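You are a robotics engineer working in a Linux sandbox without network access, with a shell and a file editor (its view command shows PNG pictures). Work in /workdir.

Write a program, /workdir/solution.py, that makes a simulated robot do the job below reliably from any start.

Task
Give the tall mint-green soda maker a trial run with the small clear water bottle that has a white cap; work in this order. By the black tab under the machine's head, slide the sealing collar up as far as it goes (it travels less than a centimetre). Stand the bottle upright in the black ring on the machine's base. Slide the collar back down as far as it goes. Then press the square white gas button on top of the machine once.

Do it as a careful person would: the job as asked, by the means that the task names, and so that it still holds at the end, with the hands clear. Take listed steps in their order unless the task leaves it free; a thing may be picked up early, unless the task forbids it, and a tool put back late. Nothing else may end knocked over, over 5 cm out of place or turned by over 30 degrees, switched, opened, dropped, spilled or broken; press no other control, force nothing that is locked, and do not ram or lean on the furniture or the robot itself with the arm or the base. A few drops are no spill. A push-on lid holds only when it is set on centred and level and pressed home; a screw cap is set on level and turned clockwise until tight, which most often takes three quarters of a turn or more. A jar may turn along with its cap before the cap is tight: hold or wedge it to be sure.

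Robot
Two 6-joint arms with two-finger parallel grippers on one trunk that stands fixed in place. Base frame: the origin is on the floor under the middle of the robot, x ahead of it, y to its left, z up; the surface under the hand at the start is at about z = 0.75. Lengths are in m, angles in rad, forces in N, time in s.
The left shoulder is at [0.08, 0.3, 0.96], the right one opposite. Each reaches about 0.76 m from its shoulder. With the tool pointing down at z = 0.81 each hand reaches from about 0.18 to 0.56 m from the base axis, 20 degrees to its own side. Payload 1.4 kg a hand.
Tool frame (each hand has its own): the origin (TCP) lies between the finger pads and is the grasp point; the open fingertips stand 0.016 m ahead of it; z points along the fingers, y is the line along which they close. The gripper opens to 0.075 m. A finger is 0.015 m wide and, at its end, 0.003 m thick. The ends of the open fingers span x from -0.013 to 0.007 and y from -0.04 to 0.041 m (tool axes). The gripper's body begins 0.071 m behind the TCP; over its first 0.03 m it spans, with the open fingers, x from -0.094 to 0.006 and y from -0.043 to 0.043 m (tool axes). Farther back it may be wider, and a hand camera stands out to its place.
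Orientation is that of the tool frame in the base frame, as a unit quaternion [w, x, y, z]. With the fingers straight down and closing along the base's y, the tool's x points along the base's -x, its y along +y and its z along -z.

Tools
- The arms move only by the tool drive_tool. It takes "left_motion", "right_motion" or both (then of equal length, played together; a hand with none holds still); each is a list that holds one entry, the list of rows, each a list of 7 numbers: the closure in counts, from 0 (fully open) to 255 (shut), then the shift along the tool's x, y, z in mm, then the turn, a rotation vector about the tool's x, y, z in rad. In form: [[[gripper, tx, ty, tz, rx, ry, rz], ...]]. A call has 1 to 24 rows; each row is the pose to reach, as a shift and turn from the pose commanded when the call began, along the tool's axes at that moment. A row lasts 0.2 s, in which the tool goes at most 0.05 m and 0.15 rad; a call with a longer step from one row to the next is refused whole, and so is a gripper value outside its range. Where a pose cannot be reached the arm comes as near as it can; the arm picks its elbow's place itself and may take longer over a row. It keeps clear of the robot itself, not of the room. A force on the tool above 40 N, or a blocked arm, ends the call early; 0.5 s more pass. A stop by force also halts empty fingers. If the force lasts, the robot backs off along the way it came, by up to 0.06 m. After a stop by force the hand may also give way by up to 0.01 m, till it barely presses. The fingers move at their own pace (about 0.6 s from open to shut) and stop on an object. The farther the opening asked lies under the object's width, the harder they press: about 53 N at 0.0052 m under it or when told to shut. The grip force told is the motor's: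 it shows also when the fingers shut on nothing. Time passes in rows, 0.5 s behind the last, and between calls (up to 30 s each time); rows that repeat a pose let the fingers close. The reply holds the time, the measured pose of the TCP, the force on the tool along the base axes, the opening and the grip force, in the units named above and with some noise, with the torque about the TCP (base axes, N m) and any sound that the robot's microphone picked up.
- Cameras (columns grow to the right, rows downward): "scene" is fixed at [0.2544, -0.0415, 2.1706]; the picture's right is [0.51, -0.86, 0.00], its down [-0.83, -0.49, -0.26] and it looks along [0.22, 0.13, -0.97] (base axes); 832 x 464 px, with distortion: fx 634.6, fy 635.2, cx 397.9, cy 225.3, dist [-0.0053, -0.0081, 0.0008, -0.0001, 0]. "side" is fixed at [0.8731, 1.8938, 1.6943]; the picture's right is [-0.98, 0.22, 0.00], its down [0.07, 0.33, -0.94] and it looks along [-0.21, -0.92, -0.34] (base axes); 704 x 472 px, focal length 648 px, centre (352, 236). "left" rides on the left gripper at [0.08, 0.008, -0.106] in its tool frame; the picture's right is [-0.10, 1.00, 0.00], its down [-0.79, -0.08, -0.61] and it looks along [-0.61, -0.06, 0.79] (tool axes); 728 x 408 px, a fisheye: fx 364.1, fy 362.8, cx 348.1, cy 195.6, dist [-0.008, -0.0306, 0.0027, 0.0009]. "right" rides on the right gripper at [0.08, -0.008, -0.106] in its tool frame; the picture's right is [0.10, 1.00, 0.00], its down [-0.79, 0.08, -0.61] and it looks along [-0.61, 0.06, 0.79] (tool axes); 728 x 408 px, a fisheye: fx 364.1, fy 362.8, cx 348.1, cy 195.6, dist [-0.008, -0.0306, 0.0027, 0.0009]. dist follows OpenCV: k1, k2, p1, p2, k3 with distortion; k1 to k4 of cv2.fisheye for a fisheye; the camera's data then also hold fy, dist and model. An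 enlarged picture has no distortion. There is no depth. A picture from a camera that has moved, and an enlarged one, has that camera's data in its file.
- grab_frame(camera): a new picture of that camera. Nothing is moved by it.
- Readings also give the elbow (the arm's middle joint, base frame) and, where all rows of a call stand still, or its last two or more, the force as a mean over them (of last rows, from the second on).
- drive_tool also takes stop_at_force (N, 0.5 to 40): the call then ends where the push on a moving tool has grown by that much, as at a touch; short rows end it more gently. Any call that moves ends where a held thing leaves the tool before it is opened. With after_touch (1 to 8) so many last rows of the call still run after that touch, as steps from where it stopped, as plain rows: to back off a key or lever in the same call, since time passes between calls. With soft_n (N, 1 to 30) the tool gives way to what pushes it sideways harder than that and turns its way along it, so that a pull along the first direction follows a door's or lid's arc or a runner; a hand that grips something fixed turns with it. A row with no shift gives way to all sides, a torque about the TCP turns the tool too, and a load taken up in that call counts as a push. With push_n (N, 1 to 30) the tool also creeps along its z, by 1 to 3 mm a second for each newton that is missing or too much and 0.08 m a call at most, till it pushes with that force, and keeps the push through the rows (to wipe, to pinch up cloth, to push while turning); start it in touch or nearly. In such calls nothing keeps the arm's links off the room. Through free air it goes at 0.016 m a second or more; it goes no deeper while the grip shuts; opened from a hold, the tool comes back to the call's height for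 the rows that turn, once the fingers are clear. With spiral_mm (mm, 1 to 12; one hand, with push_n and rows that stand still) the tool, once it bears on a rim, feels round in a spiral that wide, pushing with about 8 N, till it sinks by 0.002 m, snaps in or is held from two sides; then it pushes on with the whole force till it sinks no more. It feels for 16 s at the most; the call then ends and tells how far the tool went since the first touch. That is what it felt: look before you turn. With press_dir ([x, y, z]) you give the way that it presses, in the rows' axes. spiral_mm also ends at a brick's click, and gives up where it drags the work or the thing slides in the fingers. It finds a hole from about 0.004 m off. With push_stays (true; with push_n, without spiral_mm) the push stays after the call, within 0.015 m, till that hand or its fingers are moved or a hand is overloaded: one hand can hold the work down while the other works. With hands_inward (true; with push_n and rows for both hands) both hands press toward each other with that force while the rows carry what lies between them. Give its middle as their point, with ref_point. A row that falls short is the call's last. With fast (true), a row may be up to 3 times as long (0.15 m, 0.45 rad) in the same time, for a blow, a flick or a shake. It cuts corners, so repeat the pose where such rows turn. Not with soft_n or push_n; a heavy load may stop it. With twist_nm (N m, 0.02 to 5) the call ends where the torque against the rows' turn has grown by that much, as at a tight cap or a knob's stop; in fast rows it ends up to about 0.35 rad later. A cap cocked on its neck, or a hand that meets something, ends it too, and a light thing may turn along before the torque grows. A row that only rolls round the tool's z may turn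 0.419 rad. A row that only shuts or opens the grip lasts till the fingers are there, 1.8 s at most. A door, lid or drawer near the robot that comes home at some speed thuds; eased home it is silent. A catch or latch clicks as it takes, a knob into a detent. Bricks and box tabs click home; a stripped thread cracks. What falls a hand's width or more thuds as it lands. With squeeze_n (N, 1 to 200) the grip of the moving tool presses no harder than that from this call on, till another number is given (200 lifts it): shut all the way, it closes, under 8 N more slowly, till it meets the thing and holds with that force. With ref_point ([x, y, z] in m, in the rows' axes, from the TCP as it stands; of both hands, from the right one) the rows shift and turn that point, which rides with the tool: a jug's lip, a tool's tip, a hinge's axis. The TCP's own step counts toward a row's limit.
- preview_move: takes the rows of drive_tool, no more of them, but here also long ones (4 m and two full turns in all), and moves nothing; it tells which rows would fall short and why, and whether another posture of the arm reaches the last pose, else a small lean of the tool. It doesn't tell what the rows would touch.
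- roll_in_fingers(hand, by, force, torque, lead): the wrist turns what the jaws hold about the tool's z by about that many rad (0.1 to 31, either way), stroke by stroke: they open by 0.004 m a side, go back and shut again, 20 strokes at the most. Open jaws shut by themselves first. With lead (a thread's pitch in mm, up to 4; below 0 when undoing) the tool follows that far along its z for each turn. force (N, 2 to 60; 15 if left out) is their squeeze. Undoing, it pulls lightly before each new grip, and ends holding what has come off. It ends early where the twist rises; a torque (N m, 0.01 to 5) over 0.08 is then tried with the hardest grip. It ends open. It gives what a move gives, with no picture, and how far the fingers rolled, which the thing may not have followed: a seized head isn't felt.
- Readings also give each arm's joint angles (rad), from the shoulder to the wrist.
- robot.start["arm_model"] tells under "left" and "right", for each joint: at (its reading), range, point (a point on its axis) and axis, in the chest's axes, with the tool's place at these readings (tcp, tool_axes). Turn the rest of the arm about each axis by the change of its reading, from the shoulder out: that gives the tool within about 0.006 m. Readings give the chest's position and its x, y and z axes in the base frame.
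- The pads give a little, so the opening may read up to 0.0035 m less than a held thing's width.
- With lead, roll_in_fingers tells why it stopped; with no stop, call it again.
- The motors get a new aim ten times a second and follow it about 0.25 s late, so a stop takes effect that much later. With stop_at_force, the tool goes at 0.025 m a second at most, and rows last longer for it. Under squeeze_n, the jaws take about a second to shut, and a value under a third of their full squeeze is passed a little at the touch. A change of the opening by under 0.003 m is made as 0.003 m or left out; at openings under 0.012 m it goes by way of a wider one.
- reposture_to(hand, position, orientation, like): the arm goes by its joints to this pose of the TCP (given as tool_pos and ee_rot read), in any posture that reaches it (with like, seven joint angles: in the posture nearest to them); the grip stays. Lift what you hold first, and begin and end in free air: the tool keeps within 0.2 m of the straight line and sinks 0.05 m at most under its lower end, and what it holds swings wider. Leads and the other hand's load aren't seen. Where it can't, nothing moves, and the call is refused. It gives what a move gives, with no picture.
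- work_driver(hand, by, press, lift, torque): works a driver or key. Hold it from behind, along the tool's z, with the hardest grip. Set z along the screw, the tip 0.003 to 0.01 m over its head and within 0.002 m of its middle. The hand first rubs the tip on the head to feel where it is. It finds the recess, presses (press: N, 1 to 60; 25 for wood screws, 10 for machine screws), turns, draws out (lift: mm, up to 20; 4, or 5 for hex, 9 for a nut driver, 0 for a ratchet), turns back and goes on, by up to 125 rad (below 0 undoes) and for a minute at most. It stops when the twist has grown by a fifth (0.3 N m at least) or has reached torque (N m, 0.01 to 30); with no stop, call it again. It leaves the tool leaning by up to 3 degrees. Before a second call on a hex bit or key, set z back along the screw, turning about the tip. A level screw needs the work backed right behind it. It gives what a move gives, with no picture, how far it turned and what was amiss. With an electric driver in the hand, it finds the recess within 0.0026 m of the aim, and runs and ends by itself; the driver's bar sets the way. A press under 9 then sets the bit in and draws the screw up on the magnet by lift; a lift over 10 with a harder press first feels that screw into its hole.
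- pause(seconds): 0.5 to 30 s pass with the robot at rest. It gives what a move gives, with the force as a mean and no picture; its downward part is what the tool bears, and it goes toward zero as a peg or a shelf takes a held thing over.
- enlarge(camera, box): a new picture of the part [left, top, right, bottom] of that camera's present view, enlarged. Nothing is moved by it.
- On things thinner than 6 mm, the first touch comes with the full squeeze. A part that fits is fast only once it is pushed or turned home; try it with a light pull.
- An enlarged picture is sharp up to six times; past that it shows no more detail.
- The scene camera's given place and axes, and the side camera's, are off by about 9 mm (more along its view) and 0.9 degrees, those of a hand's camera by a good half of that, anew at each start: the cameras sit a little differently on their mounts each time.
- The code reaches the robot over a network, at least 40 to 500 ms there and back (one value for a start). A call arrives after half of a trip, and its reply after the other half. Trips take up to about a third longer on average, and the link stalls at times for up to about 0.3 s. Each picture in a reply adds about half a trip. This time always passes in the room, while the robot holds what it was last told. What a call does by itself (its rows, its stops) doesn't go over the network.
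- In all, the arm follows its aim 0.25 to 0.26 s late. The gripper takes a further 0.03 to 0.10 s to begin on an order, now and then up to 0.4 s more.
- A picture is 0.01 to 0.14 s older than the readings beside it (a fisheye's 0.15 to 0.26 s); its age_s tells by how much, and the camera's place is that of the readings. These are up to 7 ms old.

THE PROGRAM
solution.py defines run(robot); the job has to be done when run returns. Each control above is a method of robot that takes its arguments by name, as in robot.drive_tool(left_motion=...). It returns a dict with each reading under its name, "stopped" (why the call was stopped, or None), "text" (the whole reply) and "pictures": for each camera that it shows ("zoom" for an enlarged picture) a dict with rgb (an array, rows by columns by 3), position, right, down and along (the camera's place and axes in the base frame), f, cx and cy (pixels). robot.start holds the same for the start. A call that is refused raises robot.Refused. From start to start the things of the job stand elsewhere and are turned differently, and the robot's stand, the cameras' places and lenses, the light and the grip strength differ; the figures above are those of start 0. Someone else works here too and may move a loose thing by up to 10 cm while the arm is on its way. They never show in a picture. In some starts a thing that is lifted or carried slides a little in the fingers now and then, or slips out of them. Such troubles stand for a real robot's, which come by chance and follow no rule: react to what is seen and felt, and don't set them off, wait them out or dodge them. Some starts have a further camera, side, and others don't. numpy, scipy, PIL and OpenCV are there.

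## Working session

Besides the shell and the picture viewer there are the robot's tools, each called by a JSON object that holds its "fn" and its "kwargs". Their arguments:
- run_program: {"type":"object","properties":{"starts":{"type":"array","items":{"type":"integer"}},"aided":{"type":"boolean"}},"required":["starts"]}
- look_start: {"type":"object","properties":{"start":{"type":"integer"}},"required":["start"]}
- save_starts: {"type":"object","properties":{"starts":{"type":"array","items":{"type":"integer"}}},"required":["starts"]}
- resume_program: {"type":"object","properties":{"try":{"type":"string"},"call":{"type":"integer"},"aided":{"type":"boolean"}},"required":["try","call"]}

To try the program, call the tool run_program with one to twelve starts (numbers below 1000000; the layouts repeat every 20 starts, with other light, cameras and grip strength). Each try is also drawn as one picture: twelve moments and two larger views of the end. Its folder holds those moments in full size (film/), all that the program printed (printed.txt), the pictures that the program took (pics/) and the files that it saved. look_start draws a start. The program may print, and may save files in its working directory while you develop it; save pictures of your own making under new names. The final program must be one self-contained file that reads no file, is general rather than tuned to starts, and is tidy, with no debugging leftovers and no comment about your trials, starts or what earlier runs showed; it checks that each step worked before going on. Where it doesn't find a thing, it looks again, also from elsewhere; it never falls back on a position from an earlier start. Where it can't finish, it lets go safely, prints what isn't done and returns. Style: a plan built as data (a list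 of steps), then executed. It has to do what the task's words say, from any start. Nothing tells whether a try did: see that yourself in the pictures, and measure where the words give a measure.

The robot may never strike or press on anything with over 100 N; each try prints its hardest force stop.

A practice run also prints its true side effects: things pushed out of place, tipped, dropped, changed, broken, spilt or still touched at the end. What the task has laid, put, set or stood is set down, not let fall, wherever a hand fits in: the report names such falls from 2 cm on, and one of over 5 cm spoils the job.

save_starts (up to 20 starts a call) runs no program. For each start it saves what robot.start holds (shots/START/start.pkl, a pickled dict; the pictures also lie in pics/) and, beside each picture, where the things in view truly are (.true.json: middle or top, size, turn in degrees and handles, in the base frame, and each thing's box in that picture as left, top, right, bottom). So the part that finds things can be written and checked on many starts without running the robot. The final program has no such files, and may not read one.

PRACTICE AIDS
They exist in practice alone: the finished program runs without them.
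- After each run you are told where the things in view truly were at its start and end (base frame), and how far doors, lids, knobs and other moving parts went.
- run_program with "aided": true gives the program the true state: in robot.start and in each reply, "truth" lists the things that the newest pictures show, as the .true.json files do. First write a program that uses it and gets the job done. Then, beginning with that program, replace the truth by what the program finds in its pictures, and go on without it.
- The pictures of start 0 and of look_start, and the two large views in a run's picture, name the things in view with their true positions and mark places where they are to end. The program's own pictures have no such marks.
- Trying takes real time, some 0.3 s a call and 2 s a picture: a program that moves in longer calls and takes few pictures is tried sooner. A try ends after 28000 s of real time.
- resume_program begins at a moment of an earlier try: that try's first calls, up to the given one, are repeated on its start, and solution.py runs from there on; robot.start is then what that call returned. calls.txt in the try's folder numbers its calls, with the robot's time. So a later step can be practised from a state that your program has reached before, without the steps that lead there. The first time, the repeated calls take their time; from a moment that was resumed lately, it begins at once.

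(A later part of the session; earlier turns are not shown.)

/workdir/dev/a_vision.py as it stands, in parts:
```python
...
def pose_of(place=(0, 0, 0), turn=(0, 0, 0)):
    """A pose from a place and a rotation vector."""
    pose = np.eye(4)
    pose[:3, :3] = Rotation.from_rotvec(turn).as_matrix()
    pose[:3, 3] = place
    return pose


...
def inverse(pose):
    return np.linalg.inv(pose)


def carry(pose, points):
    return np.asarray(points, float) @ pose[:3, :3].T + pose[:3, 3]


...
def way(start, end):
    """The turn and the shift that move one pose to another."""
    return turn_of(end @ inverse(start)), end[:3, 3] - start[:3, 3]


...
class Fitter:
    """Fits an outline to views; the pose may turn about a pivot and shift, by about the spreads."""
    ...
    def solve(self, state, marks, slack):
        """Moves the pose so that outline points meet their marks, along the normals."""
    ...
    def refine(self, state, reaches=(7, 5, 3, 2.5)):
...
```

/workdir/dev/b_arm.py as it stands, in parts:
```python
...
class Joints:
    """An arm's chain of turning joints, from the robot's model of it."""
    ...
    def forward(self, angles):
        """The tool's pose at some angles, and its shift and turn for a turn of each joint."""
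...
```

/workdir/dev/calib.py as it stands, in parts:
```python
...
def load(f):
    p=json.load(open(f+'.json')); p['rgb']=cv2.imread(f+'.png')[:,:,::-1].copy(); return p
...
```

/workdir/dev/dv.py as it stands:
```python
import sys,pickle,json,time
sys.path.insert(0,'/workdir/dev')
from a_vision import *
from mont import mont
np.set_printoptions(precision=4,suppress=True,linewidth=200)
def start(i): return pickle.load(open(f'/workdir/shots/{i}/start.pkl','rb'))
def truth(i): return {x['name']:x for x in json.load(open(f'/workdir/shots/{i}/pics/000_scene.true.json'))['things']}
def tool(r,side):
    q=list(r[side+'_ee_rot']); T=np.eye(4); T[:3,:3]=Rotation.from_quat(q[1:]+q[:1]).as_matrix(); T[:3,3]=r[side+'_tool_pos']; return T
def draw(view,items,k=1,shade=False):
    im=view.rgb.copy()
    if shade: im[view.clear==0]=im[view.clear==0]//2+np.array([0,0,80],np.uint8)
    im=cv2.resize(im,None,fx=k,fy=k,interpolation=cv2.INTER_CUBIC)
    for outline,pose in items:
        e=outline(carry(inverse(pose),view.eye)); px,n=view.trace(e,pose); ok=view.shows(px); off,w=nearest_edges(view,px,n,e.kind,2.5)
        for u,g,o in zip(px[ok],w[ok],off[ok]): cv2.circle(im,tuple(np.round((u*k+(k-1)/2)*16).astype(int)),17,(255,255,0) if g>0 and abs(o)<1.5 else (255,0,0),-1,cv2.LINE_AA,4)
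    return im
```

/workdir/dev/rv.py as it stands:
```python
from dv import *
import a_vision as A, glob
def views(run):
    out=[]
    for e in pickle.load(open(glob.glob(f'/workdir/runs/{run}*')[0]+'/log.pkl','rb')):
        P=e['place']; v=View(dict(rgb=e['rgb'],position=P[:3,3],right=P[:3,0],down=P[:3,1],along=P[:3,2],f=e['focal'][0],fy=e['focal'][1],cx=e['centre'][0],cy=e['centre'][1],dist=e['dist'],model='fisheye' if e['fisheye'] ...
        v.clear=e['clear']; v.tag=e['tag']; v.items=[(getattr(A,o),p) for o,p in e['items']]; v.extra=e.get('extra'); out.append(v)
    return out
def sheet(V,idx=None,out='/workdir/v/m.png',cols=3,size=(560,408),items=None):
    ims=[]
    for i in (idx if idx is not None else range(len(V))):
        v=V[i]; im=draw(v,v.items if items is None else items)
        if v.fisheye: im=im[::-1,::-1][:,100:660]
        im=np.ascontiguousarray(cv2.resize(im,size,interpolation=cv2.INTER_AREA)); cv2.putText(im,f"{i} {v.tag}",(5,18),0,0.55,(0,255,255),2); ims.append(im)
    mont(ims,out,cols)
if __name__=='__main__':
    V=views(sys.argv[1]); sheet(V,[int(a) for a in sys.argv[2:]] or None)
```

View /workdir/runs/011_start13/film.png

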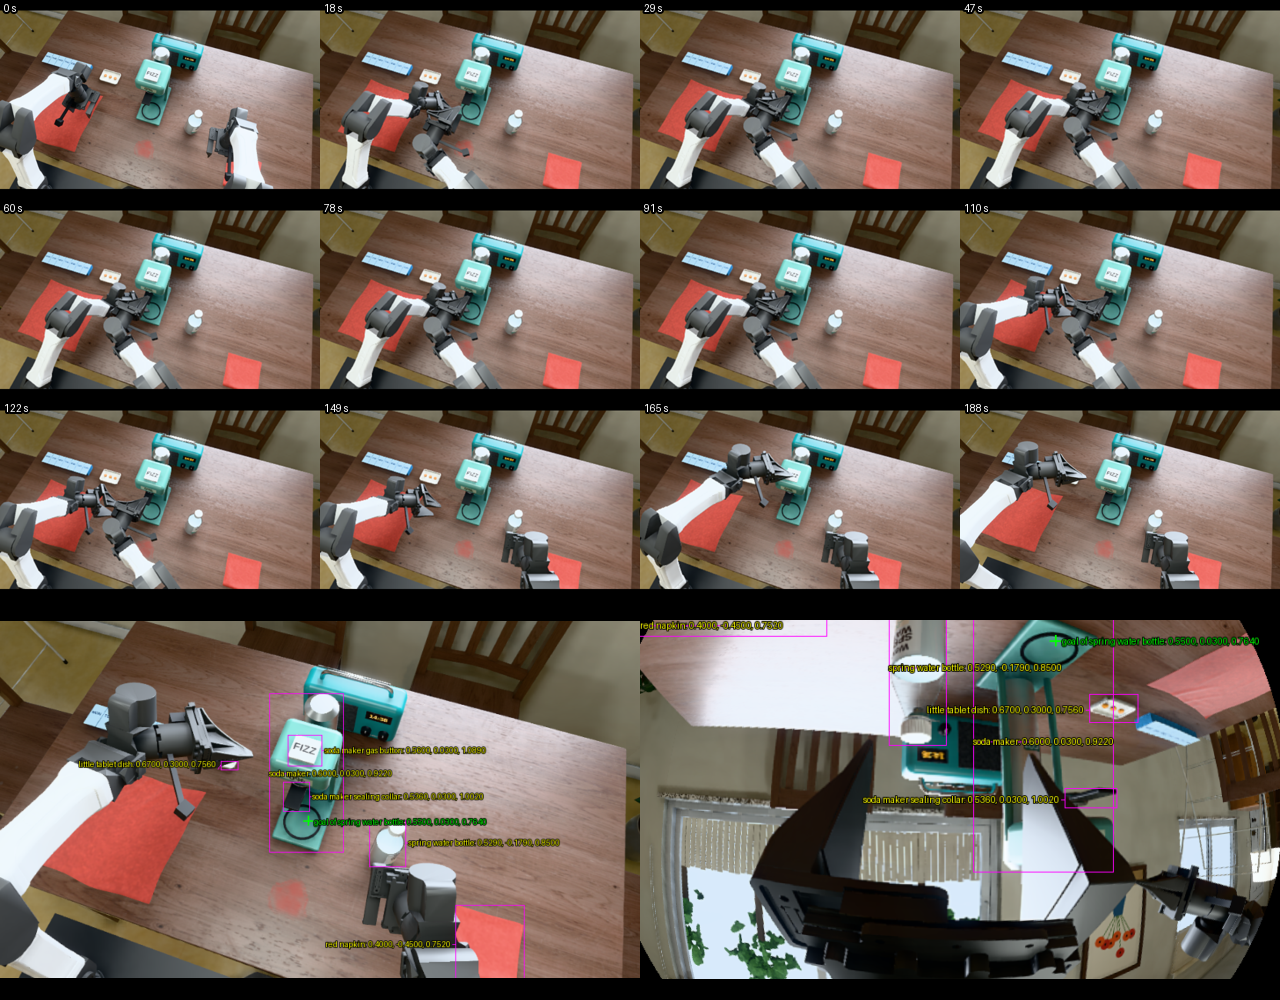

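```bash
cd /workdir/dev; cat a_vision.py b_arm.py > lib.py; cat > fric.py <<'E'
from lib import *
import pickle,glob,sys
np.set_printoptions(precision=4,suppress=True,linewidth=200)
for run in sys.argv[1:]:
    d=glob.glob(f'/workdir/runs/{run}*')[0]; n=int(d.split('start')[1])
    S=pickle.load(open(f'/workdir/shots/{n}/start.pkl','rb'))
    J={s:Joints(S,s) for s in ('left','right')}
    print(d)
    for side in J:
      for e in pickle.load(open(d+'/rep.pkl','rb')):
        if e['side']!=side or any(k in e['tag'] for k in ('push','hold','grip','touch')): continue
        q=np.array(e['reply'][side+'_joint angles'])[J[side].used]
        pose,slope=J[side].forward(q)
        t,s=way(e['reading'],e['aim'])
        t2,s2=way(pose,e['reading'])
        print(side[0],e['tag'].ljust(6),q.round(2),'lead mrad',(1000*np.linalg.solve(slope,np.r_[s,t])).round(1),'model miss',(s2*1000).round(1),np.degrees(t2).round(1))
E
python3 fric.py 011_start13 011_start3 011_start0 010
```

```text
/workdir/runs/011_start13
l        [-0.04  0.36  2.16 -0.07  0.8   0.87] lead mrad [  3.5  -7.5  18.3 -14.4  -5.6   4.2] model miss [0.4 0.3 0.4] [-0.1 -0.1  0. ]
l        [ 0.13  0.76  1.96 -0.37  0.88  1.04] lead mrad [ 1.6 12.4 -4.2 -4.9  2.3 -0.2] model miss [-0.2  0.4 -0.9] [ 0.1 -0.   0.1]
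l        [ 0.24  0.96  1.71 -0.36  0.95  1.13] lead mrad [  3.6  11.5 -11.6   6.5  11.    2.4] model miss [-0.4 -0.4 -0.3] [-0.1  0.1 -0. ]
l relax  [ 0.24  1.    1.69 -0.39  0.95  1.13] lead mrad [ 2.5 -2.8 -3.2 14.7  6.6 -3.2] model miss [-0.  -0.2  0.4] [-0.  -0.2 -0. ]
l        [-0.03  0.42  2.12 -0.05  0.78  0.86] lead mrad [ -3.  -20.2   3.9   9.5  -3.9  -0.4] model miss [0.2 0.2 0.2] [-0.  -0.  -0.1]
l        [0.06 0.12 1.76 0.07 0.73 1.3 ] lead mrad [ 5.8 15.2 -6.8  0.7  8.7  2.9] model miss [ 0.2  0.3 -0.1] [-0.1  0.   0.1]
l        [0.2  0.34 1.55 0.02 0.87 1.37] lead mrad [ 2.1  8.8 -4.4 -4.4  4.2  0.2] model miss [ 0.3  0.7 -0.3] [-0.  0.  0.]
l        [0.23 0.41 1.51 0.   0.9  1.37] lead mrad [ 7.1  6.5 -5.6 -9.3 11.6  2.2] model miss [-0.4 -0.1  0.1] [ 0.  -0.1 -0.1]
l        [ 0.24  0.41  1.52 -0.04  0.92  1.37] lead mrad [  4.5   4.1  15.7 -17.7   6.5   4. ] model miss [-0.1  0.3 -0.8] [ 0.1 -0.   0. ]
l        [0.24 0.44 1.4  0.17 0.92 1.36] lead mrad [  1.4 -30.6  16.1 -97.6  -8.6  16.4] model miss [ 0.2  0.2 -0.6] [ 0. -0.  0.]
r        [ 1.1   0.21  2.08 -0.3   2.6  -1.2 ] lead mrad [  1.1  13.2   3.7 -11.2   1.5  -5.4] model miss [-0.4  0.2 -0.1] [-0.  -0.   0.1]
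r        [ 1.1   0.65  1.84 -0.88  2.8  -1.43] lead mrad [-10.6   8.7 -14.8   6.6   1.9   2.7] model miss [0.1 0.2 0.3] [ 0.1 -0.1 -0.1]
r nudge  [ 0.97  0.72  1.71 -0.85  2.69 -1.44] lead mrad [ -4.5  14.2 -15.6   9.5  -8.1   7.8] model miss [-0.6  0.3  0. ] [0.1 0.1 0. ]
r nudge  [ 0.97  0.72  1.71 -0.83  2.67 -1.42] lead mrad [ -0.2  12.  -13.6   3.8  -5.1  -0.9] model miss [ 0.1 -0.4  0.1] [ 0.1 -0.1 -0.1]
r open   [ 0.97  0.71  1.7  -0.83  2.67 -1.43] lead mrad [-0.9  9.7  3.6 -5.7 -3.2  0.5] model miss [-0.4  0.  -0.7] [-0.1 -0.  -0. ]
r        [ 1.08  0.65  1.83 -0.87  2.78 -1.43] lead mrad [  3.7 -15.9   9.6  -1.6   8.2   1.5] model miss [0.  0.2 0.4] [-0.  0. -0.]
r nudge  [ 0.98  0.68  1.72 -0.83  2.68 -1.44] lead mrad [-1.9  7.7 -1.5  4.7 -4.2  7.8] model miss [-0.1  0.2  0.4] [-0.  -0.1 -0. ]
r nudge  [ 0.98  0.7   1.7  -0.82  2.67 -1.44] lead mrad [-2.8  8.7  7.7 -9.9 -3.6  1.4] model miss [ 0.1 -0.2  0.5] [ 0.1 -0.  -0.1]
r open   [ 0.98  0.71  1.7  -0.82  2.67 -1.43] lead mrad [-2.7 -8.2 -0.5 -2.9  3.8 -6. ] model miss [-0.  -0.  -0.3] [-0.  -0.  -0.1]
r        [ 1.09  0.66  1.84 -0.9   2.78 -1.44] lead mrad [  2.5  -6.1   3.  -10.5   7.4  -0.6] model miss [ 0.1 -0.1  0.3] [-0.1  0.   0. ]
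/workdir/runs/011_start3
l        [-0.24  0.72  1.49  0.41  0.68  0.61] lead mrad [ -6.   12.   14.7 -13.8 -14.1   1.1] model miss [-0.5  0.5 -0.8] [-0.   0.2  0.1]
l        [-0.11  1.07  1.28  0.16  0.7   0.78] lead mrad [ 3.2 -2.  20.6 -7.8  0.2 -0.9] model miss [-0.   0.5 -0.4] [0.  0.1 0.1]
l        [0.01 1.23 1.06 0.16 0.76 0.9 ] lead mrad [  4.9  19.2 -18.5   0.5   8.    2.3] model miss [ 0.3 -0.  -0.2] [ 0.  -0.1 -0. ]
l relax  [-0.06  1.08  1.12 -0.42  0.52  1.23] lead mrad [  46.5   49.2  115.5  721.   156.  -576.6] model miss [-0.2  0.1  0.4] [-0.  -0.1 -0.1]
l        [-0.4   0.69  1.58 -0.19  0.21  0.89] lead mrad [  114.5    18.7  -373.   2037.    347.7 -1438.7] model miss [0.1 0.3 0.3] [ 0.1 -0.1  0. ]
r        [ 1.01  0.68  1.4  -0.15  2.52 -1.27] lead mrad [  5.9  23.  -34.7  11.5   6.2   2.4] model miss [ 0.7 -0.3 -0.1] [-0.   0.1  0. ]
r        [ 1.    0.95  1.28 -0.68  2.48 -1.55] lead mrad [ -6.2  26.1 -42.1  13.3  -4.   -5.3] model miss [ 0.4 -0.5  0.1] [ 0.1 -0.1 -0.1]
r nudge  [ 0.92  1.18  0.82 -0.46  2.41 -1.54] lead mrad [-6.7  4.6  0.9 14.2 -8.2  6.5] model miss [-0.1  0.3 -0.5] [0.  0.1 0.1]
r nudge  [ 0.92  1.17  0.88 -0.48  2.39 -1.54] lead mrad [ -5.3 -22.2  18.    7.4  -1.    6.9] model miss [ 0.4  0.1 -0.7] [-0.2  0.1 -0. ]
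r open   [ 0.92  1.12  0.9  -0.49  2.4  -1.56] lead mrad [ -4.8 -16.9  22.8  28.7 -11.8  19.8] model miss [ 0.3 -0.2  0.1] [-0.  -0.  -0.1]
r        [ 0.99  1.    1.21 -0.7   2.48 -1.58] lead mrad [  5.7 -42.3  32.1  74.   -7.   44.5] model miss [ 0.4 -0.2  0.2] [-0.  -0.1 -0. ]
r nudge  [ 0.97  1.08  0.94 -0.48  2.44 -1.54] lead mrad [-34.2  -8.4  22.9  81.3 -42.7  49.4] model miss [ 0.2 -0.3 -0.1] [ 0.1 -0.  -0.1]
r nudge  [ 0.94  1.12  0.89 -0.48  2.39 -1.55] lead mrad [-49.   -7.6  57.1  84.7 -21.5  50.6] model miss [-0.4  1.   0.6] [0.  0.  0.2]
r open   [ 0.89  1.17  0.81 -0.52  2.41 -1.52] lead mrad [ -1.4  -4.3  59.2 -25.3 -12.7   6. ] model miss [-0.4  0.6  0.4] [-0.   0.   0.1]
r        [ 1.01  1.    1.2  -0.51  2.47 -1.5 ] lead mrad [  -3.5  -53.2   71.4 -147.3    5.7  -36. ] model miss [ 0.5 -0.3 -0.2] [-0.  -0.1 -0.1]
/workdir/runs/011_start0
l        [-0.27  0.57  1.77  0.32  0.67  0.56] lead mrad [-4.6  9.3  8.1 -8.6 -9.4  7. ] model miss [ 0.1 -0.2 -0.3] [-0.   0.  -0.1]
l        [-0.1   0.87  1.68 -0.04  0.77  0.8 ] lead mrad [ 1.1  5.6 -1.8  7.9 -0.  -5.5] model miss [-0.1 -0.5  0.3] [-0.1 -0.  -0. ]
r        [ 1.1   0.6   1.52 -0.14  2.6  -1.2 ] lead mrad [ 2.5 11.  -8.1  1.6  5.4 -6. ] model miss [-0.1  0.  -0.1] [ 0.1 -0.  -0. ]
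r        [ 1.06  1.04  1.14 -0.58  2.68 -1.66] lead mrad [ -2.5  20.2 -21.5 -10.1   8.5 -13.1] model miss [-0.3  0.6 -0. ] [-0.1 -0.   0.1]
/workdir/runs/010_start0
l        [-0.26  0.48  1.94  0.14  0.72  0.7 ] lead mrad [ -2.5  10.4   9.9 -12.1 -11.1   4.6] model miss [-0.1  0.2  0.2] [-0.1  0.1  0.1]
l        [-0.14  0.73  1.9  -0.14  0.78  0.85] lead mrad [  4.4  13.9 -17.7   8.    9.4   1.6] model miss [ 0.4 -0.1  0.3] [ 0.  -0.1  0.1]
l        [-0.08  0.88  1.79 -0.22  0.82  0.9 ] lead mrad [ 5.8 12.3 -5.9 -9.6  3.9  7. ] model miss [-0.4 -0.2 -0.5] [-0.   0.1 -0.1]
l        [ 0.04  0.99  1.57 -0.21  0.91  1.03] lead mrad [ 1.5 14.8 -9.6  7.5  1.9  0.9] model miss [-0.1 -0.5 -0.2] [0.  0.1 0. ]
r        [0.82 0.14 1.7  0.47 1.85 0.26] lead mrad [  6.9  13.3 -17.3  -3.   10.5  -2.4] model miss [ 0.4 -0.3 -0.1] [0.  0.  0.1]
r        [ 1.01  0.62  1.92 -1.02  2.2  -1.67] lead mrad [ -6.1   9.3   5.   -4.1 -11.5  -4.8] model miss [-0.  -0.   0.4] [ 0.1 -0.1 -0.1]
r        [ 0.94  0.73  1.77 -0.88  2.08 -1.66] lead mrad [ -2.   18.  -15.5   9.3  -5.4   6.8] model miss [-0.   0.  -0.1] [-0.  -0.1  0. ]
r nudge  [ 0.9   0.9   1.44 -0.71  2.02 -1.65] lead mrad [ -6.   18.  -18.1  13.8  -9.3   8.1] model miss [0.3 0.  0.9] [ 0.1 -0.1 -0. ]
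r nudge  [ 0.89  0.9   1.43 -0.71  2.02 -1.65] lead mrad [ -4.7  17.  -14.9   9.7  -5.6   9. ] model miss [ 0.1  0.  -0.6] [-0.1  0.1 -0. ]
```

```bash
cd /workdir/dev; cat > col.py <<'E'
from rv import *
import a_vision as A
for run in ('011_start13','011_start3','011_start0','010'):
    for i,v in enumerate(views(run)):
        if not v.tag.startswith('r'): continue
        M=v.items[0][1]
        out=[]
        for z0 in (0,0.0075):
            g=M@pose_of(Z*z0)
            f=Fitter([v],collar_outline,g,g[:3,3],1e-4,(0.001,0.001,0.002)).refine(np.zeros(6),(4,3,2.5))
            out.append('%s sh %.2f hits %.0f'%((carry(inverse(M),f.pose[:3,3])*1000).round(1),f.share,f.hits))
        print(run,i,v.tag,out)
E
python3 col.py; grep -n "stopped in" ../runs/011_start3/printed.txt | cut -c1-900 | head -3;  grep -n "stopped in" ../runs/011_start13/printed.txt | cut -c1-900 | head -2; python3 - <<'E'
import json
T=json.load(open('/workdir/shots/0/pics/000_scene.true.json'))['things']
for t in T:
    if t['name'].startswith(('soda','spring')): print(t)
E
```

```text
011_start13 0 r stand ['[ 0.4 -0.4  1.5] sh 0.56 hits 33', '[-0.1  0.1  7.3] sh 0.32 hits 19']
011_start13 1 r near ['[ 0.1 -0.4  0.2] sh 0.45 hits 27', '[ 0.  -0.   7.3] sh 0.23 hits 14']
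011_start13 5 r up ['[-0.   0.  -0.1] sh 0.04 hits 2', '[ 0.1 -0.1  8.2] sh 0.55 hits 33']
011_start13 6 r down ['[ 0.1 -0.4  0.7] sh 0.57 hits 34', '[ 0.  -0.   7.2] sh 0.23 hits 14']
011_start3 0 r stand ['[ 0.4 -0.2  1.8] sh 0.63 hits 38', '[-0.   0.1  7.8] sh 0.28 hits 17']
011_start3 1 r near ['[ 0.  -0.   0.5] sh 0.44 hits 26', '[ 0.  -0.1  7.2] sh 0.24 hits 14']
011_start3 5 r up ['[0.  0.  0.5] sh 0.03 hits 2', '[ 0.1 -0.1  8.5] sh 0.56 hits 34']
011_start3 6 r down ['[-0.  -0.   1.4] sh 0.37 hits 22', '[ 0.  -0.   7.3] sh 0.12 hits 7']
011_start0 0 r stand ['[ 0.2 -0.1  1.5] sh 0.67 hits 40', '[-0.1  0.2  7.5] sh 0.23 hits 14']
011_start0 1 r near ['[ 0. -0.  1.] sh 0.59 hits 35', '[ 0.  -0.   7.5] sh 0.25 hits 15']
010 0 r far ['[ 0.1 -0.   0.3] sh 0.60 hits 36', '[-0.   0.1  6.9] sh 0.23 hits 14']
010 1 r rolled ['[ 0.1 -0.   1.3] sh 0.72 hits 43', '[-0.  -0.   5.4] sh 0.12 hits 7']
010 2 r near ['[0.1 0.  1.3] sh 0.83 hits 50', '[-0.   0.   7.5] sh 0.06 hits 4']
010 9 r near ['[0.1 0.  1.4] sh 0.88 hits 53', '[-0.   0.   8.1] sh 0.03 hits 2']
010 10 r at ['[-0.4 -0.2  0.9] sh 0.82 hits 49', '[ 0.  -0.   8.2] sh 0.05 hits 3']
40:r push trouble t=81.4 p=[0.5889 0.129  1.0154] lag=[0. 0. 0.] [ 0. -0. -0.] F=[-13.  -12.7  -2.4] gap=0.0056 gf=57.4 collar=-0.0 btn=-0.0 M=[0.696, 0.13, 0.923]/-89.0/0 stopped in row 2 (right hand): the force on the tool passed its limit at 40 N (the readings are from after the stop); the commanded pose is now the measured one ['stops so far: 1, the hardest at 40 N', 'stopped in row 2 (right hand): the force on the tool passed its limit at 40 N (the readings are from after the stop); the commanded pose is now the measured one']
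63:r push trouble t=135.7 p=[0.6106 0.1137 1.0101] lag=[0. 0. 0.] [-0. -0.  0.] F=[ -9.7 -12.4   2.9] gap=0.0 gf=44.0 collar=7.5 btn=-0.0 M=[0.718, 0.14, 0.922]/-94.0/0 stopped in row 4 (right hand): the arm was blocked (hand on something outside); the commanded pose is now the measured one ['stops so far: 2, the hardest at 40 N', 'stopped in row 4 (right hand): the arm was blocked (hand on something outside); the commanded pose is now the measured one']
68:sealing collar 1 h=6 done at 17 click 17; end 29 dq 0.45 lead 0.279 0.74 the right arm was stopped on its way (stopped in row 2 (right hand): the fo
95:l push trouble t=184.3 p=[0.552  0.0391 1.1035] lag=[0. 0. 0.] [ 0.  0. -0.] F=[-7.7  2.2  0.1] gap=0.0 gf=39.2 collar=7.5 btn=-0.0 M=[0.6, 0.03, 0.922]/-90.0/0 stopped in row 4 (left hand): the arm was blocked (hand on something outside); the commanded pose is now the measured one ['stops so far: 1', 'stopped in row 4 (left hand): the arm was blocked (hand on something outside); the commanded pose is now the measured one']
100:gas button -1 h=-6 done at 5 click 5; end 29 dq 0.48 lead 0.240 0.77 the left arm was stopped on its way (stopped in row 4 (left hand): the arm 
{'name': 'soda maker sealing collar', 'centre': [0.586, 0.13, 1.002], 'handles': [[0.54, 0.13, 1.002]], 'moves': 'slides', 'axis': [0.0, 0.0, -1.0], 'now': 0.0075, 'shut_open': [0.0, 0.008], 'box': [386, 194, 414, 224]}
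{'name': 'spring water bottle', 'centre': [0.606, -0.01, 0.85], 'size': [0.062, 0.062, 0.2], 'yaw': -125.0, 'tilt': 0, 'foot_top_z': [0.75, 0.95], 'box': [452, 222, 486, 264]}
{'name': 'soda maker stand', 'top': [0.6, 0.13, 0.764], 'size': [0.083, 0.083], 'yaw': -90.0}
{'name': 'soda maker gas button', 'centre': [0.61, 0.13, 1.088], 'moves': 'slides', 'axis': [0.0, 0.0, -1.0], 'now': -0.0, 'shut_open': [0.0, 0.004], 'box': [399, 149, 437, 187]}
{'name': 'soda maker', 'centre': [0.65, 0.13, 0.922], 'size': [0.12, 0.22, 0.344], 'yaw': -90.0, 'tilt': 0, 'foot_top_z': [0.75, 1.094], 'box': [376, 106, 468, 256]}
```

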